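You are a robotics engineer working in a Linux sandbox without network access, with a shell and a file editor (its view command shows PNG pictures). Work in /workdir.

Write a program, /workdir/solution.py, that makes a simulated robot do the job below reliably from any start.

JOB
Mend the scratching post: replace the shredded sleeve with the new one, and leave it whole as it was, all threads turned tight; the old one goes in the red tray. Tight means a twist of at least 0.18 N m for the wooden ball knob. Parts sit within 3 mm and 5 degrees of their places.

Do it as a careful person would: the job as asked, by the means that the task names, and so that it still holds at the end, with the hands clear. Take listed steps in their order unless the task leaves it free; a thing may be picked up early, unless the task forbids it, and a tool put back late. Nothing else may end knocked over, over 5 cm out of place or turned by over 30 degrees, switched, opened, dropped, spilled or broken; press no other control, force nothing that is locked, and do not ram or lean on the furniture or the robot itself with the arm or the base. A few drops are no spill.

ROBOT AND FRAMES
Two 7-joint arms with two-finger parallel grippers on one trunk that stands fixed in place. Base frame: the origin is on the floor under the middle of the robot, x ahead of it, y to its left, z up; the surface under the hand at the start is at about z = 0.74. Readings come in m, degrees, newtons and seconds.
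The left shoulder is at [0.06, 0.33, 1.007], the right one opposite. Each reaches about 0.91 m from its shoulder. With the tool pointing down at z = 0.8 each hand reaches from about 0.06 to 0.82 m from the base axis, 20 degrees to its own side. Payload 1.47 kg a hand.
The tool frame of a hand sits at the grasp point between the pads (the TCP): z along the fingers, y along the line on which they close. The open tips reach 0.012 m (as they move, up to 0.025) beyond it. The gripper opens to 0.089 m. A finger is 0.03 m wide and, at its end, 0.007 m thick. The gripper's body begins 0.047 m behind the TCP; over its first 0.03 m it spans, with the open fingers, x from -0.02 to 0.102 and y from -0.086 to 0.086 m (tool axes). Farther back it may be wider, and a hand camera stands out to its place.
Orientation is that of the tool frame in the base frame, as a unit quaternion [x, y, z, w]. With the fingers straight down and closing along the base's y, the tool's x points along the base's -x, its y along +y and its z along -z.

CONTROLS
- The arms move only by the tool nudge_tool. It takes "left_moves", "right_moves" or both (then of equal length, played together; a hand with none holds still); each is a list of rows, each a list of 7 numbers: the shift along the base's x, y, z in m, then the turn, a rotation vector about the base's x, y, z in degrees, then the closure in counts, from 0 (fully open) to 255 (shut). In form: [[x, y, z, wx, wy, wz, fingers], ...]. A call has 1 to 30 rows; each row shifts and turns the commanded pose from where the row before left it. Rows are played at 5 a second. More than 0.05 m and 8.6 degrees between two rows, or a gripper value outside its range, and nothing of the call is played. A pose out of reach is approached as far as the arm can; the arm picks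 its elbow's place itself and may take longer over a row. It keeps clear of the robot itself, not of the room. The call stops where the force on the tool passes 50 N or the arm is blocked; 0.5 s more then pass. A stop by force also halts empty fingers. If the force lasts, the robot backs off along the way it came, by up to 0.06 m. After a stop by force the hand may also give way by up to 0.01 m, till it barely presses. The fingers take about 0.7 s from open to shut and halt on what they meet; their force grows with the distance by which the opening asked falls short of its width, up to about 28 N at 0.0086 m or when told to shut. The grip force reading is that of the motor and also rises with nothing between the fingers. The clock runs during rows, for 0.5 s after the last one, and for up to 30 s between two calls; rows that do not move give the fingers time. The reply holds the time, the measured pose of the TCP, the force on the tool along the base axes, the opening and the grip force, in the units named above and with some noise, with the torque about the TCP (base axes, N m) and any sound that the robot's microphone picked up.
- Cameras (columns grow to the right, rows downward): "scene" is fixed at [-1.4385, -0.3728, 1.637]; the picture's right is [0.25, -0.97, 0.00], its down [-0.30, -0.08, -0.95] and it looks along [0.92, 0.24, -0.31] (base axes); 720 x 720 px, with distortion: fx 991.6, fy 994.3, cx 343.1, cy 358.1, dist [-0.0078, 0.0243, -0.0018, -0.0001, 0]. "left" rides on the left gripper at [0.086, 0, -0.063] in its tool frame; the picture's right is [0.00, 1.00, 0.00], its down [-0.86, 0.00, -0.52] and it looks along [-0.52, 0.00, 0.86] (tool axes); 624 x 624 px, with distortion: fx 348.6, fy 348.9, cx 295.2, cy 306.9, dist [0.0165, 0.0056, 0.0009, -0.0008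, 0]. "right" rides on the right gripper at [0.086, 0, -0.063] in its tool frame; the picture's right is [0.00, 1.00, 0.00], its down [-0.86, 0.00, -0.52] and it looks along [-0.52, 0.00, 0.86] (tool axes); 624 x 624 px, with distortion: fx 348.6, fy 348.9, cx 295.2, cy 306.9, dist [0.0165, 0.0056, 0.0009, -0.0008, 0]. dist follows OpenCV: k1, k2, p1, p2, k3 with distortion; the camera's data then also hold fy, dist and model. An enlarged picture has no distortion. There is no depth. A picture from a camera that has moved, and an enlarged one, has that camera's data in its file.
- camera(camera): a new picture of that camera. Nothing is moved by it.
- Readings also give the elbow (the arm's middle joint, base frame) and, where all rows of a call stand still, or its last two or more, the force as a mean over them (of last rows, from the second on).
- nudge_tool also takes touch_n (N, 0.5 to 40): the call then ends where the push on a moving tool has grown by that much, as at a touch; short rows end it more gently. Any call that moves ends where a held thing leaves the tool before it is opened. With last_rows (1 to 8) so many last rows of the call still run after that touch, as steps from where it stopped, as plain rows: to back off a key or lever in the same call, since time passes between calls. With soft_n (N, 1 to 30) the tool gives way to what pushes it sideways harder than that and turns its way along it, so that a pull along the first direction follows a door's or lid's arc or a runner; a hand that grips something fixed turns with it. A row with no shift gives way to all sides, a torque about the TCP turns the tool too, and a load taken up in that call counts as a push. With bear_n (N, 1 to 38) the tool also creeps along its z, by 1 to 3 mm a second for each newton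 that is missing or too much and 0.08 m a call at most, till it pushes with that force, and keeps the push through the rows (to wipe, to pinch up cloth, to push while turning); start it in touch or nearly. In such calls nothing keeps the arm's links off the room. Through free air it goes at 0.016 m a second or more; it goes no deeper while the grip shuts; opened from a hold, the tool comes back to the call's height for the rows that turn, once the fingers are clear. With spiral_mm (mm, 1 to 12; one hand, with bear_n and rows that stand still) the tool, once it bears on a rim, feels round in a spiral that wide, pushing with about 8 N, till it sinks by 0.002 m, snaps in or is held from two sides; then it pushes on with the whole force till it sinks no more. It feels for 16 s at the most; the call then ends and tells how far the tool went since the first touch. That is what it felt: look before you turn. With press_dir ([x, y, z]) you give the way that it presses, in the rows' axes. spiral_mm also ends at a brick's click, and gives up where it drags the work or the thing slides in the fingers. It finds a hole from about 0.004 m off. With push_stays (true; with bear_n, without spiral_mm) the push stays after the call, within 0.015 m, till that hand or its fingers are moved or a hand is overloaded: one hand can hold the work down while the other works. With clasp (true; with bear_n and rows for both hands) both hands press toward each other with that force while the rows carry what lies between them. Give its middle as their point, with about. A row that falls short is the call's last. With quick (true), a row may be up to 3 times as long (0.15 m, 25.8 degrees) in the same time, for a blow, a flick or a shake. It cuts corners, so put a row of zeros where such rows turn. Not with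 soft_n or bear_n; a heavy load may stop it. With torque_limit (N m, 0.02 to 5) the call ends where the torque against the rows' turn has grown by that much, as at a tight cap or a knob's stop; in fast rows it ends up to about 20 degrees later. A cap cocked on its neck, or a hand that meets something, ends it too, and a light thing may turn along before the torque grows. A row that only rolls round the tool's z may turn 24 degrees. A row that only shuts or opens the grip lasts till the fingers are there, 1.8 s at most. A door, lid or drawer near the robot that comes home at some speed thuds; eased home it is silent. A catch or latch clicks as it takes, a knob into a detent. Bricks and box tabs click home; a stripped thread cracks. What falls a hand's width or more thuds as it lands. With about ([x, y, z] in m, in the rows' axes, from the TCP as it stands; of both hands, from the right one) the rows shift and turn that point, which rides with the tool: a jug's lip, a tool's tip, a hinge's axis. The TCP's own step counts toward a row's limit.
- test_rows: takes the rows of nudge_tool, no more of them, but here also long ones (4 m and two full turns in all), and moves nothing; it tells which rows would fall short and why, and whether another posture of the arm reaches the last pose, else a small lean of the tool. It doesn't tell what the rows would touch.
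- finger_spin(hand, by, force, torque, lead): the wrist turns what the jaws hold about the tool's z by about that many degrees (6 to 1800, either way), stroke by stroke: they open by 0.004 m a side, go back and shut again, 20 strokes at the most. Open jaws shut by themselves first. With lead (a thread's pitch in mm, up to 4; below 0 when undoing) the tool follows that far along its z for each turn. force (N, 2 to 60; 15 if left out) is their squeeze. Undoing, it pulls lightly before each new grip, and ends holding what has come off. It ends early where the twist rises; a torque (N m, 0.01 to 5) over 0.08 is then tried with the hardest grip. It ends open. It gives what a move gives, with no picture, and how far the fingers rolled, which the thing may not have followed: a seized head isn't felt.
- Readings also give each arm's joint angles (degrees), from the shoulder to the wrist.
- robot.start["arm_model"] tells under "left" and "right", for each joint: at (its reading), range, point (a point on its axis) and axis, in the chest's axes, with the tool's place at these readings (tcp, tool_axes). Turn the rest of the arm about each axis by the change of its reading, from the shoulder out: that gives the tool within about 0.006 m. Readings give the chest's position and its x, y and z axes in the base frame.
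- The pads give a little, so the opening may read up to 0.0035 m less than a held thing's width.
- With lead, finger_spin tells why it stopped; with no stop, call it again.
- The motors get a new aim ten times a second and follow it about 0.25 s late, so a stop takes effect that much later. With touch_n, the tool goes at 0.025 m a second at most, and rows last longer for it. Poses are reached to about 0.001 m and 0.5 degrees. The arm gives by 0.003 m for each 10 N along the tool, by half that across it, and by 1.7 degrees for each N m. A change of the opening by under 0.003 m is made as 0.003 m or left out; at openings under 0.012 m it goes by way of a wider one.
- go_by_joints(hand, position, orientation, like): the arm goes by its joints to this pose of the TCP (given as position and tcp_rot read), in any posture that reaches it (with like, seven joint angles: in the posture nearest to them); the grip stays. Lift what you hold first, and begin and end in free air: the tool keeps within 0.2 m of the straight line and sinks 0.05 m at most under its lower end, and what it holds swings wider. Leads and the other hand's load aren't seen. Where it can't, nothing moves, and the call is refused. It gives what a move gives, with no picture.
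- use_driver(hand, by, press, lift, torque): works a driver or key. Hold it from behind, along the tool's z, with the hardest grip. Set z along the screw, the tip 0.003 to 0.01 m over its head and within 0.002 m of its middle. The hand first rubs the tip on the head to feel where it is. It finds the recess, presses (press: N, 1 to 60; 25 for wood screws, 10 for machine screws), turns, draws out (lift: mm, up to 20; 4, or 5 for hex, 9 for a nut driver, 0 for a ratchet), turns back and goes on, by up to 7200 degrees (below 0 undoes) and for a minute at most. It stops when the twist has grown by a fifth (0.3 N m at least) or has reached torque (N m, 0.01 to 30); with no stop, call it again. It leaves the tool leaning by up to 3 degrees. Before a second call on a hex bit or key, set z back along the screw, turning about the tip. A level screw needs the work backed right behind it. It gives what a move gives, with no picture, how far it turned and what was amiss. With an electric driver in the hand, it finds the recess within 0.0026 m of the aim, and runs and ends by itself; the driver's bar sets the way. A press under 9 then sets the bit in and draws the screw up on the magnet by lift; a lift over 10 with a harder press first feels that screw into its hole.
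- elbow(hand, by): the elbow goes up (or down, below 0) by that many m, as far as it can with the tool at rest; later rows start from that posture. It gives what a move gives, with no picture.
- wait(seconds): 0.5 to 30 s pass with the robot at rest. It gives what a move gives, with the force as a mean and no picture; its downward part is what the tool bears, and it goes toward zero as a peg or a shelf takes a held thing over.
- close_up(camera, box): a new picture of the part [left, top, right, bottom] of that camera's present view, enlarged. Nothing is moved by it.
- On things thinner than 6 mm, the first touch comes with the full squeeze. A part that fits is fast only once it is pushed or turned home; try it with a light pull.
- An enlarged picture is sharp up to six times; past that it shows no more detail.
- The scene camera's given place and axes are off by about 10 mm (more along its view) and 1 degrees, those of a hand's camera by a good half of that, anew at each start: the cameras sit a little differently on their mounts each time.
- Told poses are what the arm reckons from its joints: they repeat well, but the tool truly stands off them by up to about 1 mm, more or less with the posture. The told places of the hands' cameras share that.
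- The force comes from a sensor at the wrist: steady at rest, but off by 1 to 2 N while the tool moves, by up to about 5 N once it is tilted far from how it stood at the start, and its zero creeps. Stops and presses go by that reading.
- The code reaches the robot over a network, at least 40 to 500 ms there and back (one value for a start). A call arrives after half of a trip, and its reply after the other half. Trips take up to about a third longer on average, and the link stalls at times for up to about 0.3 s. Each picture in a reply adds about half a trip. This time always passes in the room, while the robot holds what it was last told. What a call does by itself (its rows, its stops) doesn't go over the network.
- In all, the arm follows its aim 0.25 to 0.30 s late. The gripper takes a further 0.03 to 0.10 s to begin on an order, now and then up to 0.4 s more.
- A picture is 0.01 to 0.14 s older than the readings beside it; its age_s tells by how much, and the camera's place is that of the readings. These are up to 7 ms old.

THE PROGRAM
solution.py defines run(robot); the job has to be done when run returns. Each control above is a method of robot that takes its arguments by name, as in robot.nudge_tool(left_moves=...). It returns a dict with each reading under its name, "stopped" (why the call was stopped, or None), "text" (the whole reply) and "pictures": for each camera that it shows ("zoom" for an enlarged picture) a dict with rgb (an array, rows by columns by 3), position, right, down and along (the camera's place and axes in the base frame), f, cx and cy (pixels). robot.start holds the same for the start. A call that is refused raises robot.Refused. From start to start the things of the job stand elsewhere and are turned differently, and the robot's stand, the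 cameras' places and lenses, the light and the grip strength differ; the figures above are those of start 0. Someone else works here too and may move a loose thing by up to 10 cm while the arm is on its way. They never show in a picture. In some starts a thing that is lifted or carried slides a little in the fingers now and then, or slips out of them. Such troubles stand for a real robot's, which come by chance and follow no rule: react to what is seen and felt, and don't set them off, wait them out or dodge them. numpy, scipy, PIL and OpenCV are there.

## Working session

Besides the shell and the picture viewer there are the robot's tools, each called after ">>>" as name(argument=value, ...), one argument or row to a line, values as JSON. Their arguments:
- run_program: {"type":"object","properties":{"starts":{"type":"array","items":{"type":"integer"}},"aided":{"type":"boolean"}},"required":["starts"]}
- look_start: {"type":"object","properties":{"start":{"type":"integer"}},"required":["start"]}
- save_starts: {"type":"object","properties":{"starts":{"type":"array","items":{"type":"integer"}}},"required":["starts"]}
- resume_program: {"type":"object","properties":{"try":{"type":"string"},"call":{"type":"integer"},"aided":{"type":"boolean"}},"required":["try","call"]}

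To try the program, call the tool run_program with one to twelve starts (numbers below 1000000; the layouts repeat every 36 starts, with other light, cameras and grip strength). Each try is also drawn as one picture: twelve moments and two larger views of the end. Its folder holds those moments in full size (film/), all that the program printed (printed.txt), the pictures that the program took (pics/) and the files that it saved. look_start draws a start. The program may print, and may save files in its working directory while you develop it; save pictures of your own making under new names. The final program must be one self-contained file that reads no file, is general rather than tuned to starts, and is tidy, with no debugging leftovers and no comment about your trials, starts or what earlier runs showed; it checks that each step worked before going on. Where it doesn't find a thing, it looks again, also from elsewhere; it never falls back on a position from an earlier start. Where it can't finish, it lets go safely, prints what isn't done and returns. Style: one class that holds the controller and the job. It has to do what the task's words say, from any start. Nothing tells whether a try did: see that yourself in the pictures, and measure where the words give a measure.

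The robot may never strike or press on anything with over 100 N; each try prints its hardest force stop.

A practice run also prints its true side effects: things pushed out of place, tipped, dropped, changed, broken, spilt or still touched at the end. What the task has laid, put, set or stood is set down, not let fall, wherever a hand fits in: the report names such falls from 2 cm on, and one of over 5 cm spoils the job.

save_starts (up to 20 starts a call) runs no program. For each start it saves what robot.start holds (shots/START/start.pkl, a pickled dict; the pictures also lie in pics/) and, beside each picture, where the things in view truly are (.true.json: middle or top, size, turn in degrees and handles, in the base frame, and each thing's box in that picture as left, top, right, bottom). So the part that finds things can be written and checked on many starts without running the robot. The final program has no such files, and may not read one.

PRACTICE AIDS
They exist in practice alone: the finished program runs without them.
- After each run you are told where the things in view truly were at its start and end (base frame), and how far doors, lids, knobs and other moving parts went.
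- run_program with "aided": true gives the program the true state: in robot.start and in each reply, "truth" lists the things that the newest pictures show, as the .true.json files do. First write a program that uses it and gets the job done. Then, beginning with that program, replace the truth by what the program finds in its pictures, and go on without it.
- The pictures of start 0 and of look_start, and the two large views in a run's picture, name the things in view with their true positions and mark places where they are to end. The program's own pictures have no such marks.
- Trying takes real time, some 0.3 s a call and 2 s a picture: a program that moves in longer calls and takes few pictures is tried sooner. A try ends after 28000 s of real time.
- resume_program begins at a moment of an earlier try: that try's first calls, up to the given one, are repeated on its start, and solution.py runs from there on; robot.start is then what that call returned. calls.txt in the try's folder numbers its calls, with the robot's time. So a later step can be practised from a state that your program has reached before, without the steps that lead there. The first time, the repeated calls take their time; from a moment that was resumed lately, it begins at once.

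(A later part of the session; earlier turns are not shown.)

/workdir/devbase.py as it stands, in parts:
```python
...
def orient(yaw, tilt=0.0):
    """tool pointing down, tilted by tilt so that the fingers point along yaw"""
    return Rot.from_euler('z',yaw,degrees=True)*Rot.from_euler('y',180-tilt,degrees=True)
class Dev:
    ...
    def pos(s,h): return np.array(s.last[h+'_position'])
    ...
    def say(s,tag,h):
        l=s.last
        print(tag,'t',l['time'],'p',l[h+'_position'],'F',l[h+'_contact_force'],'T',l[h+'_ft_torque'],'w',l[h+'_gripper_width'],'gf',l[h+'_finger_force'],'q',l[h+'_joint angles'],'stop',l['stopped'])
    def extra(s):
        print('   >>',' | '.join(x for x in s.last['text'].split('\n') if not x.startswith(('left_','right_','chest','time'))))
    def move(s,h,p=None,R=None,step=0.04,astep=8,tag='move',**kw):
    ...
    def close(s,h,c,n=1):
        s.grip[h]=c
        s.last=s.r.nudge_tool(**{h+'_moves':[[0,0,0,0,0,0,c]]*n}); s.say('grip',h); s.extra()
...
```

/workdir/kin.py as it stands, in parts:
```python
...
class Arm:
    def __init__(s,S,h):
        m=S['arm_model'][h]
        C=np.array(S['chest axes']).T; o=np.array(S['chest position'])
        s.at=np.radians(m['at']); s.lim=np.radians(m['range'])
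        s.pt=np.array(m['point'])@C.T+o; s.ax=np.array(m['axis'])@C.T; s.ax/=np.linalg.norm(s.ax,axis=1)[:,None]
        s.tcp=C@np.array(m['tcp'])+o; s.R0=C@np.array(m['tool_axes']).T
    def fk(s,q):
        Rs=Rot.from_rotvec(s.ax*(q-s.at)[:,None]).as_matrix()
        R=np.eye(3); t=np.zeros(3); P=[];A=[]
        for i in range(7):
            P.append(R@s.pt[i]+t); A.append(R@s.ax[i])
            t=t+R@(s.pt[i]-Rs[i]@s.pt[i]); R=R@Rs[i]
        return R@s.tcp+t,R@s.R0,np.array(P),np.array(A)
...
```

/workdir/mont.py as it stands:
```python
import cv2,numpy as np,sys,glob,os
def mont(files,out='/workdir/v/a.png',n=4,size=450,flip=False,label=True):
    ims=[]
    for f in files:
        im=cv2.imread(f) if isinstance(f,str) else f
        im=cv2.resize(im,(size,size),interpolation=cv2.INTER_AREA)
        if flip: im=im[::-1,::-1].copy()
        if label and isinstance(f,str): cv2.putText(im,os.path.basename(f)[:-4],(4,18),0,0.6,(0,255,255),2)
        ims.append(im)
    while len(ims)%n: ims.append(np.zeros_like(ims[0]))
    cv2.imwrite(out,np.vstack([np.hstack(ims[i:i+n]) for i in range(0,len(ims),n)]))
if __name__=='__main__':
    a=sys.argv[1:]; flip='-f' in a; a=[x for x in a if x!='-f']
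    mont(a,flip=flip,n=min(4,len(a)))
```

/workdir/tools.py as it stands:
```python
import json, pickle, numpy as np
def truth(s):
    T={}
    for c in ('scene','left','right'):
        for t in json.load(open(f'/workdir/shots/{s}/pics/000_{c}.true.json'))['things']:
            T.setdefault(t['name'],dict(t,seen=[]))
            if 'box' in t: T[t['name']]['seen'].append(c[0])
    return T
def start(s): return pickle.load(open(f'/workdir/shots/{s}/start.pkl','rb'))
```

```bash
cd /workdir && cat > cal0.py <<'EOF'
import numpy as np, cv2, pickle, glob, time, itertools
from scipy.spatial.transform import Rotation as Rot
from scipy.optimize import least_squares
from tools import truth
np.set_printoptions(precision=2,suppress=True,linewidth=170)
def load():
    out={}
    for f in sorted(glob.glob('runs/01[23]_start*/survey.pkl')):
        out[int(f.split('start')[1].split('/')[0])]=pickle.load(open(f,'rb'))
    return out
class V: pass
def mk(v):
    p=v['pic']; o=V(); o.hand=v['hand']; o.tag=v['tag']
    o.K=np.array([[p['f'],0,p['cx']],[0,p['fy'],p['cy']],[0,0,1]])
    o.rgb=cv2.undistort(p['rgb'],o.K,np.array(p['dist']))
    o.R0=Rot.from_matrix(np.array([p['right'],p['down'],p['along']]).T).as_matrix(); o.c0=np.array(p['position'])
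    o.R=o.R0;o.c=o.c0
    return o
def pose(v,x):
    m=x[:6] if v.hand=='right' else x[6:12]
    return v.R0@Rot.from_rotvec(m[3:]).as_matrix(), v.c0+v.R0@m[:3]
def calibrate(views,verbose=False):
    sift=cv2.SIFT_create(2500,contrastThreshold=0.02,enable_precise_upscale=True)
    F=[]
    for v in views:
        g=cv2.cvtColor(v.rgb,cv2.COLOR_RGB2GRAY)
        k,d=sift.detectAndCompute(g,None)
        uv=np.array([a.pt for a in k]); d=np.sqrt(d/d.sum(1,keepdims=True))
        F.append((np.c_[uv,np.ones(len(uv))]@np.linalg.inv(v.K).T,d,uv))
    M=[]
    for i,j in itertools.combinations(range(len(views)),2):
        s=F[i][1]@F[j][1].T
        b=s.argmax(1); best=s.max(1); mutual=s.argmax(0)[b]==np.arange(len(b)); s[np.arange(len(b)),b]=0
        ok=mutual&((1-best)<0.64*(1-s.max(1)))&(np.linalg.norm(F[i][2]-F[j][2][b],axis=1)>4)
        M+=[(i,j,F[i][0][a],F[j][0][b[a]]) for a in np.nonzero(ok)[0]]
    I=np.array([m[0] for m in M]);J=np.array([m[1] for m in M]);A=np.array([m[2] for m in M]);B=np.array([m[3] for m in M])
    def res(x,keep):
        P=[pose(v,x) for v in views]; R=np.array([p[0] for p in P]); c=np.array([p[1] for p in P])
        a=np.einsum('nij,nj->ni',R[I[keep]],A[keep]); b=np.einsum('nij,nj->ni',R[J[keep]],B[keep]); t=c[J[keep]]-c[I[keep]]
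        la=np.cross(t,b); lb=np.cross(t,a)
        e=(a*la).sum(1)
        la=np.einsum('nji,nj->ni',R[I[keep]],la)[:,:2]; lb=np.einsum('nji,nj->ni',R[J[keep]],lb)[:,:2]
        return 349*e/np.sqrt((la**2).sum(1)+(lb**2).sum(1))
    x=np.zeros(12); sig=np.array([0.008]*3+[0.015]*3+[0.008]*3+[0.015]*3); al=np.ones(len(I),bool)
    for gate,sc in((25,4),(6,1),(1.5,0.4)):
        keep=np.abs(res(x,al))<gate
        r=least_squares(lambda x:np.r_[res(x,keep),0.3*x/sig],x,loss='cauchy',f_scale=sc,x_scale=sig); x=r.x
    e=res(x,keep)
    for v in views: v.R,v.c=pose(v,x)
    cov=np.linalg.inv(r.jac.T@r.jac)*np.mean(e**2)
    # triangulate
    R=np.array([v.R for v in views]); c=np.array([v.c for v in views])
    a=np.einsum('nij,nj->ni',R[I[keep]],A[keep]); b=np.einsum('nij,nj->ni',R[J[keep]],B[keep]); t=c[J[keep]]-c[I[keep]]
    n=np.cross(a,b); s=(np.cross(t,b)*n).sum(1)/(n*n).sum(1); X=c[I[keep]]+a*s[:,None]
    return x,dict(n=len(I),keep=keep.sum(),med=np.median(np.abs(e)),sd=np.sqrt(np.diag(cov)),X=X,I=I[keep],J=J[keep],e=e)
def proj(v,X):
    d=(np.asarray(X)-v.c)@v.R; return (d/d[...,2:])@v.K.T[:,:2]
if __name__=='__main__':
    D=load(); out={}
    for s,d in D.items():
        t=time.time(); views=[mk(v) for v in d['views']]; x,info=calibrate(views)
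        k=np.array([1e3]*3+[57.3]*3+[1e3]*3+[57.3]*3)
        print(s,x*k,info['n'],info['keep'],'%.2f'%info['med'],'sd',(info['sd']*k)[[0,1,2,6,7,8]],'%.1fs'%(time.time()-t))
        out[s]=(x,info)
    pickle.dump(out,open('cal0.pkl','wb'))
EOF
python3 cal0.py
```

```text
0 [-0.53 -3.13  3.    0.21 -0.24  0.17 -2.64  3.26 15.21 -0.1   0.9  -0.1 ] 2661 1349 0.26 sd [0.51 0.93 0.72 0.71 0.77 0.77] 1.1s
22 [ 0.04  1.55 -9.97 -0.03 -0.66 -0.07 -2.51 -5.92  8.95  0.18 -0.26  0.19] 2305 989 0.25 sd [0.47 0.52 0.62 0.81 0.53 0.69] 1.2s
23 [-8.85  2.07  6.02 -0.25 -0.07 -0.2  -5.2  -2.59  4.31 -0.47  0.01  0.35] 3017 1710 0.19 sd [0.22 0.43 0.46 0.68 0.49 0.47] 1.1s
1 [-5.    2.78  2.58 -0.46 -0.08  0.19 -1.58  1.61 -5.89  0.27  0.2   0.28] 3014 1534 0.22 sd [0.33 0.53 0.56 0.54 0.55 0.61] 1.2s
10 [ 4.65 -6.02  1.55 -0.82 -0.21 -0.31  0.45 -5.2   1.16 -0.03  0.48 -0.15] 2630 1137 0.22 sd [0.4  0.66 0.63 0.63 0.63 0.83] 1.3s
12 [  1.9  -10.8  -17.48   0.18  -0.12  -0.38   5.52  -2.38  -0.14  -0.6    0.35   0.31] 1932 710 0.30 sd [0.3  0.88 1.18 0.83 0.89 1.39] 1.0s
18 [-4.41 -1.49  3.83 -0.15 -0.42  0.32  1.15 -1.52 -2.1  -0.49  0.23 -0.04] 3021 1620 0.28 sd [0.48 0.82 0.59 0.92 0.75 0.65] 1.2s
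25 [  6.53  -2.5   -4.55   0.69  -0.51  -0.5   -1.41   4.41 -10.58   0.49   0.02  -0.36] 3596 1976 0.22 sd [0.26 0.41 0.38 0.48 0.45 0.42] 1.2s
28 [-1.12 -9.73 13.53 -0.02 -0.53 -0.84 -0.47 -1.94 -6.01  0.27 -0.1   0.07] 3218 1673 0.26 sd [0.26 0.25 0.54 0.64 0.39 0.57] 1.2s
3 [ 3.15  2.98 -4.9  -0.3   0.01  0.28  1.15 -8.25 -8.71  0.38 -0.15 -0.26] 3152 1484 0.22 sd [0.43 0.54 0.64 0.63 0.63 0.61] 1.2s
30 [ 1.98  0.97  0.56 -0.1  -0.22  0.53 -1.79  3.23 -5.62  0.67 -0.14 -0.21] 3159 1779 0.22 sd [0.47 0.52 0.55 0.71 0.56 0.57] 1.2s
31 [ 2.29  3.86 11.73 -0.2   0.55 -0.5   5.45 -1.75  6.44  0.13 -0.29  0.21] 3197 1759 0.26 sd [0.31 0.52 0.52 0.53 0.52 0.54] 1.3s
34 [-1.31  4.89 -7.25 -0.06  0.16  0.02 -5.6  -5.41  0.7  -0.46  0.57  0.29] 3076 1624 0.23 sd [0.43 0.37 0.54 0.62 0.5  0.52] 1.2s
4 [ 3.34 10.44  2.9   0.09 -0.24  0.47 -2.1   8.94  2.53 -0.53  0.17 -0.29] 3099 1548 0.26 sd [0.35 0.57 0.59 0.68 0.64 0.59] 1.2s
7 [-3.59  1.69 -2.96 -0.21 -0.66  0.02  0.07  2.58  8.67  0.31  0.47 -0.63] 3355 1866 0.24 sd [0.29 0.36 0.49 0.69 0.45 0.48] 1.2s
```

```bash
cd /workdir && cat > ov0.py <<'EOF'
from cal0 import *
from mont import mont
import sys
D=load(); C=pickle.load(open('cal0.pkl','rb')); ims=[]
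th=np.linspace(0,2*np.pi,40,endpoint=False)
def ring(c,z,r): return np.c_[c[0]+r*np.cos(th),c[1]+r*np.sin(th),np.full(40,z)]
for s in map(int,sys.argv[1:]):
    views=[mk(v) for v in D[s]['views']]; T=truth(s); k=T['wooden ball knob']['centre']; n=T['new sleeve']['centre']
    for v in views:
        v.R,v.c=pose(v,C[s][0])
        if v.tag not in('l1','r2','r4'): continue
        for cen,X,w in (([k[0],k[1],0.95],np.r_[ring(k,.98,.028),ring(k,.866,.028)],80),([n[0],n[1],0.82],np.r_[ring(n,.842,.028),ring(n,.842,.012),ring(n,.74,.028)],50)):
            u=proj(v,cen); z=300/(2*w)
            M=np.array([[z,0,150-z*u[0]],[0,z,150-z*u[1]]]); im=cv2.warpAffine(v.rgb[:,:,::-1],M,(300,300),flags=cv2.INTER_CUBIC)
            if w==80:
                b=np.array([k[0],k[1],1.007]); d=b-v.c; L=np.linalg.norm(d); d/=L; e1=np.cross(d,[0,0,1]); e1/=np.linalg.norm(e1); e2=np.cross(d,e1)
                X=np.r_[X,b-d*0.02**2/L+0.02*np.sqrt(1-(0.02/L)**2)*(np.outer(np.cos(th),e1)+np.outer(np.sin(th),e2))]
            for p in proj(v,X)@M[:,:2].T+M[:,2]: cv2.circle(im,(int(round(p[0])),int(round(p[1]))),1,(0,255,0),-1)
            ims.append(im)
mont(ims,n=6,size=300)
EOF
python3 ov0.py 12 22 28 4
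```

```text
(no output)
```

View /workdir/v/a.png

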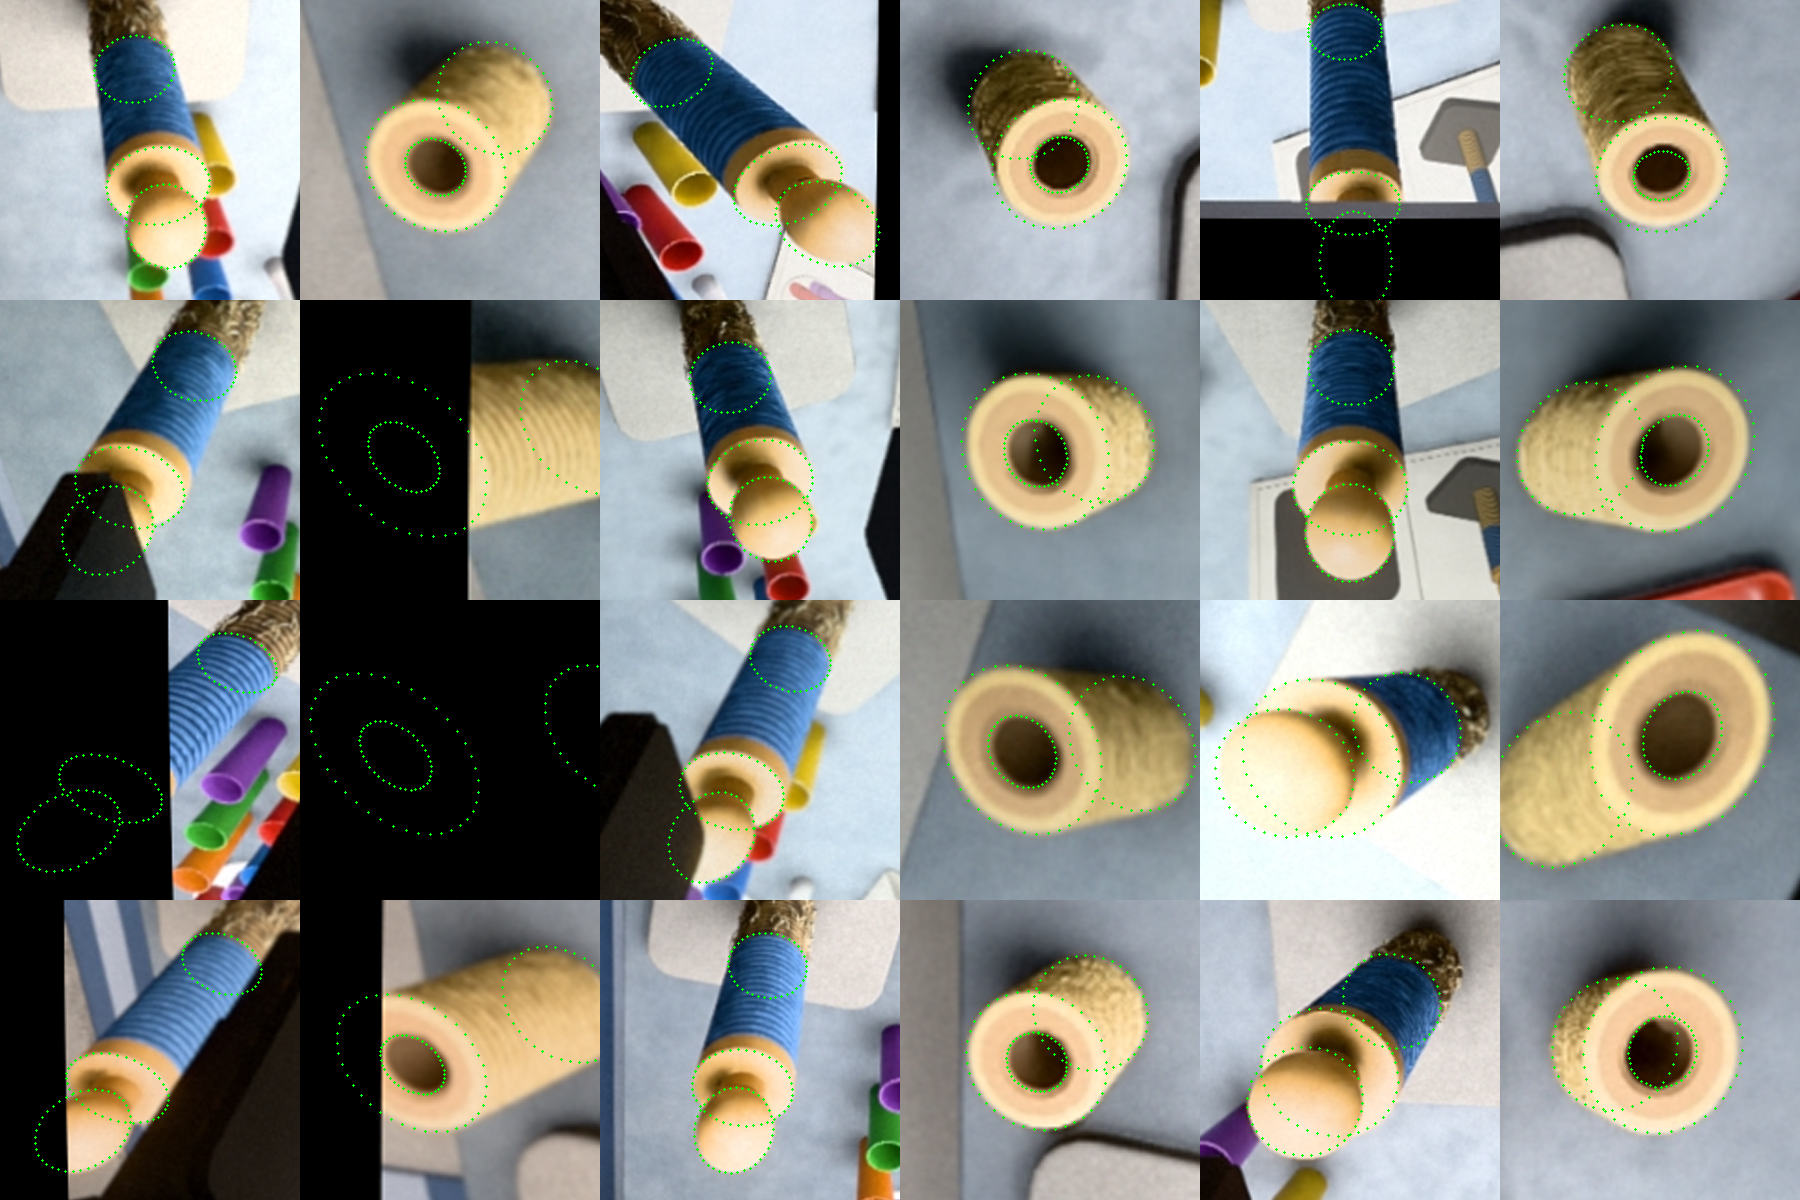

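```bash
cd /workdir && cat > map0.py <<'EOF'
from cal0 import *
from mont import mont
import sys
D=load(); C=pickle.load(open('cal0.pkl','rb')); ims=[]
N=450; cell=0.002
gx,gy=np.meshgrid(1.0-cell*np.arange(N),0.55-cell*np.arange(N),indexing='ij')
def warp(v,z):
    u=proj(v,np.dstack([gx,gy,np.full_like(gx,z)])).astype(np.float32)
    im=cv2.remap(v.rgb,u[...,0],u[...,1],cv2.INTER_LINEAR).astype(np.float32)
    ok=(u>2).all(-1)&(u<621).all(-1)&~((u[...,1]>370)&(np.abs(u[...,0]-300)>95))&(u[...,1]<540)
    return im,ok
for s in map(int,sys.argv[1:]):
    views=[mk(v) for v in D[s]['views']]
    for v in views: v.R,v.c=pose(v,C[s][0])
    W=[warp(v,0.74) for v in views]
    st=np.array([np.where(o[...,None],w,np.nan) for w,o in W])
    im=np.nan_to_num(np.nanmedian(st,0)).astype(np.uint8)[:,:,::-1].copy()
    X=C[s][1]['X']
    for p in X[(X[:,2]>0.765)&(X[:,2]<1.2)]:
        t=np.clip((p[2]-0.74)/0.3,0,1); cv2.circle(im,(int((0.55-p[1])/cell),int((1-p[0])/cell)),2,(0,int(255*(1-t)),int(255*t)),-1)
    ims.append(im)
mont(ims,n=4,size=450)
EOF
python3 map0.py 12 22 28 4 0 3 18 23 25 30 31 34 2>/dev/null
```

```text
(no output)
```

View /workdir/v/a.png

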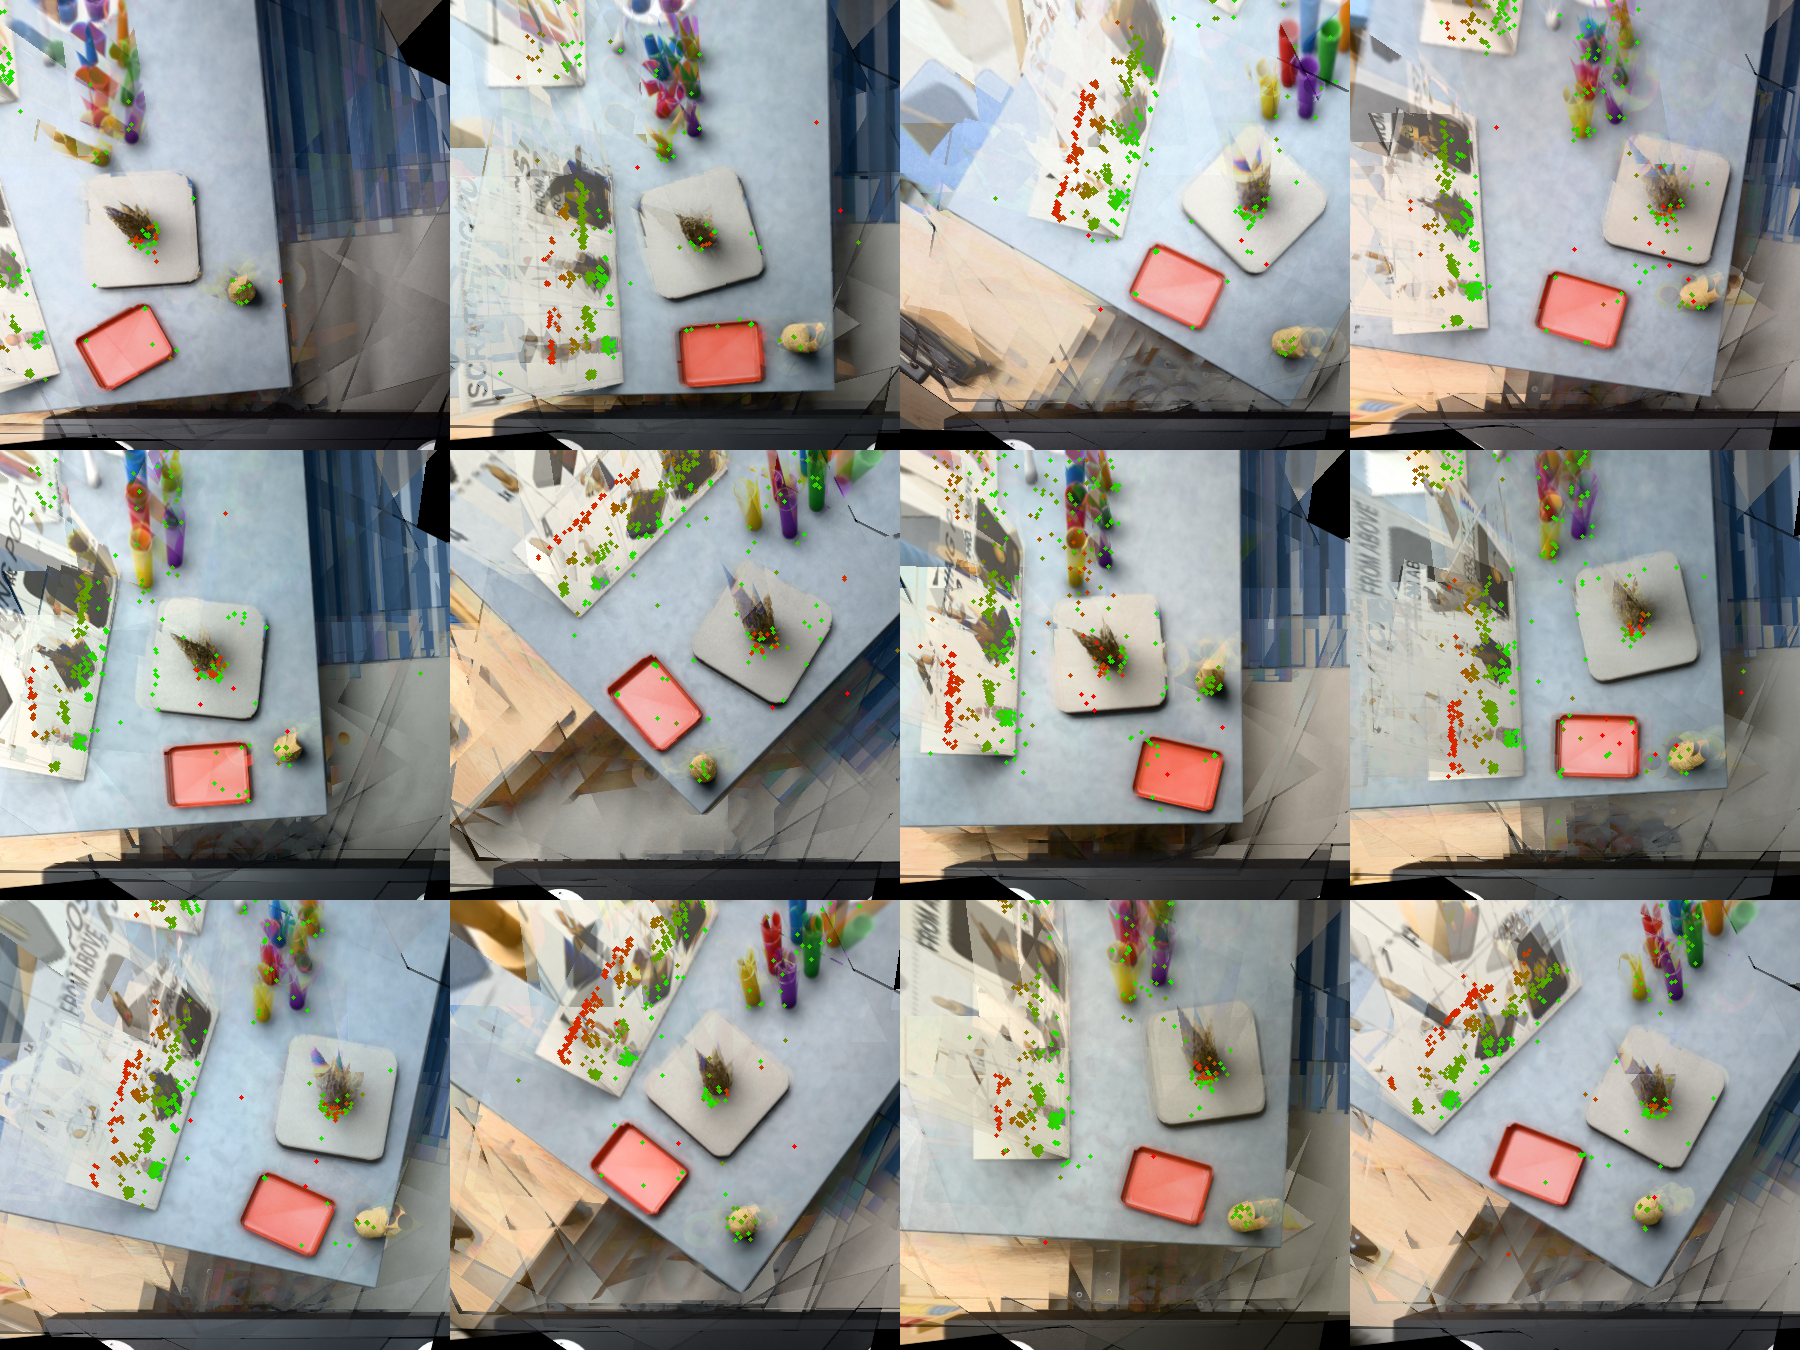

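```bash
cd /workdir && cat devbase.py > solution.py; cat >> solution.py <<'EOF'
def run(robot):
    d=Dev(robot); out=[]
    def go(h,p,R,like=None):
        d.last=robot.go_by_joints(hand=h,position=p,orientation=R.as_quat().tolist(),**({'like':like} if like else {}))
    S=robot.start['pictures']['scene']
    def snap(tag):
        u=proj(S,d.pos('right')+[0,0,0.13]); w=100
        r=robot.close_up(camera='scene',box=[int(u[0]-w),int(u[1]-w),int(u[0]+w),int(u[1]+w)])
        out.append(dict(tag=tag,pic=r['pictures']['zoom'],p=d.last['right_position'],q=d.last['right_tcp_rot'],w=d.last['right_gripper_width'],j=d.last['right_joint angles']))
    go('left',[0.38,0.40,1.2],orient(-35,0),[-12,-20,0,100,0,100,157])
    tip=Rot.from_rotvec(np.radians(14)*np.array([-0.2,0.98,0]))
    go('right',[0.36,-0.11,1.05],tip*orient(10,0),[38,-13,0,95,0,98,-155]); snap('back')
    d.close('right',60,6); snap('back60'); d.close('right',110,6); snap('back110'); d.close('right',0,6)
    go('right',[0.36,-0.11,1.05],tip*orient(-80,0),[38,-13,0,95,0,98,-65]); snap('side')
    ws=[]
    for c in (0,30,60,90,120,150,180,210,240,255):
        d.close('right',c,5); ws.append((c,d.last['right_gripper_width']))
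    pickle.dump(out,open('hand.pkl','wb'))
    print(ws)
EOF
sed -i "s/^        print(tag,'t'/        if 0: print(tag,'t'/; s/^        print('   >>'/        if 0: print('   >>'/" solution.py
```

```text
(no output)
```

>>> run_program(
  starts=[0],
  aided=true,
)

```text
start 0: the program ran to its end; ended at 41 s after 20 calls; force stops 0; side effects: none; picture: runs/014_start0/film.png
truly, at the start (base frame, m): scratching post base middle [0.573, 0.133, 0.861], turned -6.0 degrees; new sleeve middle [0.402, -0.024, 0.791], turned -179.0 degrees; blue sleeve middle [0.573, 0.133, 0.917], turned -6.0 degrees; wooden ball knob middle [0.573, 0.133, 0.997], turned -6.0 degrees; shredded sleeve middle [0.573, 0.133, 0.815], turned -6.0 degrees; post scrap top [0.349, 0.131, 0.744], turned 4.0 degrees; red tray middle [0.349, 0.131, 0.752], turned 4.0 degrees
truly, at the end (base frame, m): scratching post base middle [0.573, 0.133, 0.861], turned -6.0 degrees; new sleeve middle [0.402, -0.024, 0.791], turned -179.0 degrees; blue sleeve middle [0.573, 0.133, 0.917], turned -6.0 degrees; wooden ball knob middle [0.573, 0.133, 0.997], turned -6.0 degrees; shredded sleeve middle [0.573, 0.133, 0.815], turned -6.0 degrees; post scrap top [0.349, 0.131, 0.744], turned 4.0 degrees; red tray middle [0.349, 0.131, 0.752], turned 4.0 degrees; leaflet middle [0.561, 0.44, 0.873], turned -10.0 degrees
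[(0, 0.0888), (30, 0.0788), (60, 0.068), (90, 0.058), (120, 0.0467), (150, 0.0369), (180, 0.026), (210, 0.0159), (240, 0.006), (255, 0.0)]
```

```bash
cd /workdir && cat > hand0.py <<'EOF'
import pickle,numpy as np,cv2
from scipy.spatial.transform import Rotation as Rot
from devbase import proj
from mont import mont
ims=[]
for o in pickle.load(open('runs/014_start0/hand.pkl','rb')):
    if o['tag']=='back60': continue
    p=o['pic']; R=Rot.from_quat(o['q']).as_matrix(); t=np.array(o['p'])
    # rectify onto the tool's y-z or x-z plane, 0.5 mm per px
    a,z=np.meshgrid((np.arange(640)-320)*0.0005,(np.arange(760)-660)*0.0005)
    X=t+a[...,None]*R[:,0 if o['tag']=='side' else 1]+z[...,None]*R[:,2]
    d=X-p['position']; zz=d@p['along']
    u=(p['cx']+p['f']*(d@p['right'])/zz).astype(np.float32); v=(p['cy']+p['f']*(d@p['down'])/zz).astype(np.float32)
    im=cv2.remap(p['rgb'][:,:,::-1].copy(),u,v,cv2.INTER_CUBIC)
    im=(255*(im/255.)**0.55).astype(np.uint8)
    for k in range(-16,17,2):
        cv2.line(im,(320+20*k,0),(320+20*k,760),(0,255,0) if k else (0,0,255),1); cv2.putText(im,str(k),(320+20*k+2,12),0,0.4,(0,255,255),1)
    for k in range(-32,5,2):
        cv2.line(im,(0,660+20*k),(640,660+20*k),(0,255,0) if k else (0,0,255),1); cv2.putText(im,str(k),(2,660+20*k-2),0,0.4,(0,255,255),1)
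    ims.append(im); print(o['tag'],o['w'],o['j'])
cv2.imwrite('v/a.png',np.hstack(ims))
EOF
python3 hand0.py
```

```text
back 0.0888 [51.1, -10.3, -16.6, 112.3, 2.8, 90.5, -155.3]
back110 0.0508 [51.0, -10.3, -16.5, 112.3, 2.7, 90.5, -155.2]
side 0.0888 [31.1, -10.0, 1.7, 112.3, 5.2, 90.5, -67.8]
```

View /workdir/v/a.png

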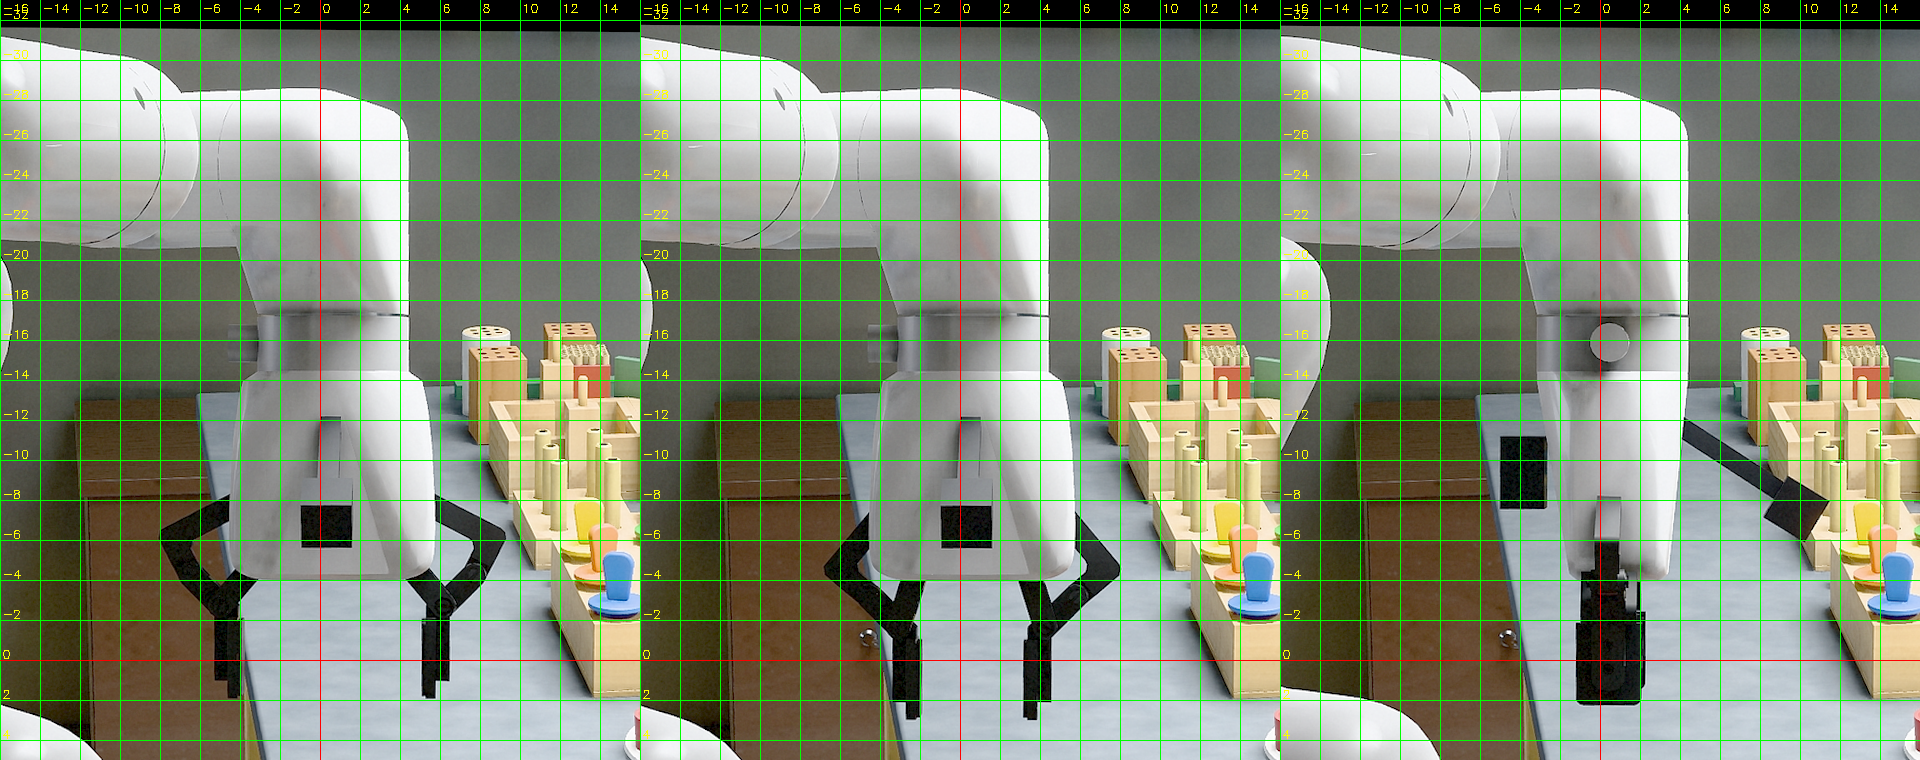

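```bash
mkdir -p /workdir/src && cd /workdir/src && cat > a_head.py <<'EOF'
"""Mend the scratching post: swap the shredded sleeve for the new one and screw the knob tight.

The hand cameras are calibrated from a survey of the table. Every part is then found by fitting its
outline in the pictures, right before it is gripped and again while it is held. The arm nearer to the
post works the knob; the right arm moves the sleeves with a slanted grip that passes by the rod.
Lengths are in m, angles in degrees, joint vectors in radians. A pose is (position, rotation matrix).
"""
import itertools
from types import SimpleNamespace

import cv2
import numpy as np
from scipy.optimize import least_squares
from scipy.spatial.transform import Rotation

UP = np.array([0.0, 0.0, 1.0])
HANDS = ("left", "right")

# The work. A part is placed by its foot (the middle of its bottom face) and its axis.
TABLE = 0.74
PLATE_TOP, PLATE_HALF = TABLE + 0.024, np.array([0.11, 0.11])
TRAY_FLOOR, TRAY_RIM, TRAY_HALF = TABLE + 0.004, TABLE + 0.025, np.array([0.06, 0.08])
ROD_RADIUS, STUD_TOP = 0.011, TABLE + 0.242
RADIUS, SLEEVE_LENGTH = 0.028, 0.102
FLANGE, BALL_HEIGHT, BALL_RADIUS = 0.012, 0.039, 0.02
LOWER_SEAT, UPPER_SEAT, KNOB_SEAT = (PLATE_TOP + n * SLEEVE_LENGTH for n in range(3))
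PITCH_MM, TIGHT_NM = 1.25, 0.28
LABELS = {"knob": "the knob", "blue": "the blue sleeve", "old": "the shredded sleeve", "new": "the new sleeve"}

# The hands.
OPEN = 0.089
SLEEVE_TILT, SLEEVE_GRIP, KNOB_GRIP = 48.0, 0.072, 0.041
SAFE_HEIGHT = TABLE + 0.42
ROOM = 0.02


class PostRepair:
    """Controller and job. A step that goes wrong raises RuntimeError and is tried anew."""

    def __init__(self, robot):
        self.robot = robot
        self.state = robot.start
        self.arms = {hand: self.read_arm(hand) for hand in HANDS}
        self.closure = {hand: 0 for hand in HANDS}
        self.mounts = {hand: np.zeros(6) for hand in HANDS}
        self.hand = "right"
        self.knob_hand, self.knob_tilt = "right", 0.0
        self.plate = self.tray = self.held = None
        self.parts = {}
        self.clutter = np.zeros((0, 3))

EOF
cat > b_kin.py <<'EOF'
    # ------------------------------------------------------------------ geometry and kinematics

    @staticmethod
    def unit(v):
        return v / np.maximum(np.linalg.norm(v, axis=-1, keepdims=True), 1e-12)

    @staticmethod
    def turn(rotvec):
        return Rotation.from_rotvec(rotvec).as_matrix()

    @staticmethod
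    def heading(yaw):
        return np.array([np.cos(np.radians(yaw)), np.sin(np.radians(yaw)), 0.0])

    @staticmethod
    def angle(a, b):
        return np.degrees(np.arctan2(np.linalg.norm(np.cross(a, b)), a @ b))

    def ring(self, axis, count):
        """Unit vectors at right angles to an axis, evenly spread."""
        first = self.unit(np.cross(UP if abs(axis[2]) < 0.9 else self.heading(90), axis))
        phase = np.linspace(0, 2 * np.pi, count, endpoint=False)
        return np.outer(np.cos(phase), first) + np.outer(np.sin(phase), np.cross(axis, first))

    @staticmethod
    def tool_axes(ahead, tilt, axis=UP):
        """Fingers pointing down the axis, then tilted toward ahead; the camera trails behind."""
        sin, cos = np.sin(np.radians(tilt)), np.cos(np.radians(tilt))
        x, z = -cos * ahead - sin * axis, sin * ahead - cos * axis
        return np.column_stack([x, np.cross(z, x), z])

    def read_arm(self, hand):
        model = self.state["arm_model"][hand]
        chest, origin = np.array(self.state["chest axes"]).T, np.array(self.state["chest position"])
        axes = self.unit(np.array(model["axis"]) @ chest.T)
        limits = np.array(model["range"], float) + [6, -6]
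        limits[5] = np.clip(limits[5], -70, 140)
        arm = SimpleNamespace(
            at=np.radians(model["at"]), limits=np.radians(limits), axes=axes,
            skew=np.cross(np.eye(3), axes[:, None]), points=np.array(model["point"]) @ chest.T + origin,
            tcp=chest @ model["tcp"] + origin,
            tool=Rotation.from_matrix(chest @ np.array(model["tool_axes"]).T).as_matrix())
        arm.shoulder = arm.points[0] * [1, 1, 0]
        return arm

    def forward(self, q):
        """Pose of the working hand at joints q, and each joint's place and axis."""
        arm = self.arms[self.hand]
        change = (q - arm.at)[:, None, None]
        turns = np.eye(3) + np.sin(change) * arm.skew + (1 - np.cos(change)) * arm.skew @ arm.skew
        rot, shift, points, axes = np.eye(3), np.zeros(3), [], []
        for point, axis, step in zip(arm.points, arm.axes, turns):
            points.append(rot @ point + shift)
            axes.append(rot @ axis)
            rot = rot @ step
            shift = points[-1] - rot @ point
        return (rot @ arm.tcp + shift, rot @ arm.tool), np.array(points), np.array(axes)

    def inverse(self, pose, q):
        """Joints near q that reach the pose, or None."""
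        low, high = self.arms[self.hand].limits.T
        for _ in range(40):
            (place, rot), points, axes = self.forward(q)
            error = np.r_[pose[0] - place, 0.3 * Rotation.from_matrix(pose[1] @ rot.T).as_rotvec()]
            if np.linalg.norm(error) < 4e-4:
                return q
            jacobian = np.vstack([np.cross(axes, place - points).T, 0.3 * axes.T])
            for _ in range(2):
                step = jacobian.T @ np.linalg.solve(jacobian @ jacobian.T + 1e-4 * np.eye(6), error)
                jacobian[:, ((q >= high) & (step > 0)) | ((q <= low) & (step < 0))] = 0
            q = np.clip(q + step * min(1, 0.4 / max(np.abs(step).max(), 1e-9)), low, high)
        return None

    def posture(self, pose):
        """Elbow-up joints for a pose."""
        wrist = pose[0] - 0.25 * pose[1][:, 2] - self.arms[self.hand].shoulder
        swing = np.degrees(np.arctan2(wrist[1], wrist[0])) * (1 if self.hand == "right" else -1)
        seeds = [np.radians([swing, 15, 0, 85, 0, 70, roll]) for roll in range(-160, 161, 40)]
        return self.inverse(pose, max(seeds, key=lambda q: np.trace(self.forward(q)[0][1].T @ pose[1])))

    def subdivide(self, poses, step, degrees=8.0):
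        """Poses at short steps along straight lines through the given ones, without the first."""
        fine = []
        for (a, rot_a), (b, rot_b) in zip(poses, poses[1:]):
            spin = Rotation.from_matrix(rot_b @ rot_a.T).as_rotvec()
            count = int(max(np.linalg.norm(b - a) / step, np.degrees(np.linalg.norm(spin)) / degrees)) + 1
            fine += [(a + (b - a) * k / count, self.turn(spin * k / count) @ rot_a) for k in range(1, count + 1)]
        return fine

    def track(self, poses, q):
        """Joints along a path that begins at joints q, or None where the arm cannot follow it."""
        joints = [q]
        for pose in self.subdivide(poses, 0.03):
            q = self.inverse(pose, q)
            if q is None or np.abs(q - joints[-1]).max() > 0.6:
                return None
            joints.append(q)
        return joints

    # ------------------------------------------------------------------ room for the hand

    @staticmethod
    def fingertip(width):
        """How far the fingers reach beyond the TCP at an opening."""
        return 0.025 - 0.013 * (width / OPEN) ** 3

    def hand_spheres(self, width):
        """Spheres (x, y, z, radius in the tool frame) that cover the hand and what it holds."""
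        tip = self.fingertip(width)
        side = [(x, width / 2 + 0.005, tip - 0.005, 0.005) for x in (-0.011, 0, 0.011)]
        side += [(x, width / 2 + 0.007, tip - z, 0.008) for x in (-0.008, 0.008) for z in (0.018, 0.033)]
        side += [(0, width / 2 + 0.016, tip - 0.053, 0.014), (0, 0.05 + width / 3, tip - 0.078, 0.012),
                 (0.004, 0.027, -0.07, 0.027), (0.002, 0.02, -0.1, 0.033), (0, 0.01, -0.135, 0.04)]
        spheres = side + [(x, -y, z, r) for x, y, z, r in side]
        spheres += [(0, 0, z, 0.043) for z in (-0.17, -0.21, -0.25)]
        spheres += [(0.094, 0, -0.08, 0.024), (0.062, 0, -0.1, 0.012), (-0.044, 0, -0.1, 0.02)]
        if self.held:
            foot, axis = self.held.foot, self.held.axis
            for bottom, top, radius in self.cylinders(self.held.name):
                for height in np.linspace(bottom + 0.005, top - 0.005, int((top - bottom) / 0.025) + 1):
                    middle = foot + height * axis
                    spheres += [(*point, 0.005) for point in (middle, *(middle + (radius - 0.005) * self.ring(axis, 10)))]
        return np.array(spheres)

    @staticmethod
    def cylinders(name):
        """(bottom, top, radius) of the cylinders that enclose a part."""
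        if name == "knob":
            return [(0, FLANGE, RADIUS), (FLANGE, BALL_HEIGHT + BALL_RADIUS, BALL_RADIUS)]
        return [(0, SLEEVE_LENGTH, RADIUS)]

    def inside(self, box, points):
        """Points in the level axes of the plate or the tray."""
        ahead = self.heading(box.yaw)
        return (points - box.middle) @ np.column_stack([ahead, np.cross(UP, ahead)])

    def on_rod(self, foot):
        return np.linalg.norm((foot - self.plate.middle)[:2]) < 0.01

    def gaps(self, points, skip=()):
        """Distance of each point from the nearest thing in the room, leaving out those named."""
        z = points[..., 2]
        outside = np.abs(self.inside(self.plate, points)) - PLATE_HALF
        plate = np.hypot(np.linalg.norm(np.maximum(outside, 0), axis=-1), np.maximum(z - PLATE_TOP, 0))
        outside = (np.abs(self.inside(self.tray, points)) - TRAY_HALF).max(axis=-1)
        rim = np.hypot(np.maximum(np.abs(outside + 0.003) - 0.003, 0), np.maximum(z - TRAY_RIM, 0))
        floor = z - np.where(outside < 0, TRAY_FLOOR, TABLE)
        gap = np.minimum(np.minimum(plate, rim), floor + 0.008)
        solids = [(arm.shoulder, UP, 0, TABLE + 0.4, 0.12) for arm in self.arms.values()]
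        if "rod" not in skip:
            solids.append((self.plate.middle, UP, TABLE, STUD_TOP, ROD_RADIUS))
        for name, part in self.parts.items():
            if name not in skip:
                solids += [(part.foot, part.axis, *cylinder) for cylinder in self.cylinders(name)]
        for foot, axis, bottom, top, radius in solids:
            along = (points - foot) @ axis
            across = np.linalg.norm(points - foot - along[..., None] * axis, axis=-1)
            beyond = np.maximum(np.maximum(bottom - along, along - top), 0)
            gap = np.minimum(gap, np.hypot(np.maximum(across - radius, 0), beyond))
        if len(self.clutter):
            offsets = points[..., None, :] - self.clutter
            offsets[..., 2] = np.maximum(offsets[..., 2], 0)
            gap = np.minimum(gap, np.linalg.norm(offsets, axis=-1).min(axis=-1) - 0.012)
        return gap

    def hand_room(self, poses, width, skip=()):
        """Least gap between the hand and the room at each pose."""
        spheres = self.hand_spheres(width)
        centres = np.array([place + spheres[:, :3] @ rot.T for place, rot in poses])
        return (self.gaps(centres, skip) - spheres[:, 3]).min(axis=1)

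    def forearm_room(self, joints):
        share = np.linspace(0, 0.6, 5)[:, None]
        links = [self.forward(q)[1] for q in joints]
        return self.gaps(np.array([(1 - share) * link[5] + share * link[3] for link in links])).min() - 0.055

EOF
cd /workdir && python3 - <<'EOF'
from kin import *
np.set_printoptions(precision=3,suppress=True,linewidth=150)
S=start(0); A=Arm(S,'right')
print(S['arm_model']['right'])
print(A.fk(np.radians([0,15,0,85,0,70,0])))
print(A.fk(np.radians([0,0,0,90,0,0,0]))[:2])
EOF
```

```text
{'at': [35.48, -8.61, 1.32, 86.65, 0.18, 101.93, -143.15], 'range': [[-175.0, 175.0], [-116.0, 118.0], [-175.0, 175.0], [-3.0, 181.0], [-175.0, 175.0], [-95.0, 178.0], [-175.0, 175.0]], 'point': [[0.06, -0.33, 0.0], [0.06, -0.33, 0.0], [0.0243, -0.3555, 0.2897], [0.0658, -0.3244, 0.2976], [0.321, -0.1329, 0.4444], [0.321, -0.1329, 0.4444], [0.3819, -0.0873, 0.3474]], 'axis': [[0.0, 0.0, 1.0], [-0.5804, 0.8143, 0.0], [-0.1219, -0.0869, 0.9887], [-0.5989, 0.8008, -0.0035], [0.783, 0.5865, 0.2073], [-0.5994, 0.8004, -0.0003], [0.0006, 0.0001, -1.0]], 'slides': [False, False, False, False, False, False, False], 'tcp': [0.382, -0.0873, 0.1976], 'tool_axes': [[-1.0, 0.0004, -0.0006], [0.0004, 1.0, 0.0001], [0.0006, 0.0001, -1.0]]}
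(array([ 0.655, -0.33 ,  1.064]), array([[ 0.985, -0.   ,  0.174],
       [-0.   , -1.   ,  0.   ],
       [ 0.174, -0.   , -0.985]]), array([[ 0.06 , -0.33 ,  1.007],
       [ 0.06 , -0.33 ,  1.007],
       [ 0.136, -0.33 ,  1.29 ],
       [ 0.186, -0.33 ,  1.277],
       [ 0.537, -0.33 ,  1.293],
       [ 0.537, -0.33 ,  1.293],
       [ 0.629, -0.33 ,  1.211]]), array([[ 0.   ,  0.   ,  1.   ],
       [ 0.   ,  1.   ,  0.   ],
       [ 0.259, -0.   ,  0.966],
       [ 0.   ,  1.   ,  0.   ],
       [ 0.985, -0.   , -0.174],
       [ 0.   ,  1.   ,  0.   ],
       [ 0.174,  0.   , -0.985]]))
(array([ 0.702, -0.33 ,  1.454]), array([[-0., -0.,  1.],
       [-0., -1., -0.],
       [ 1., -0.,  0.]]))
```

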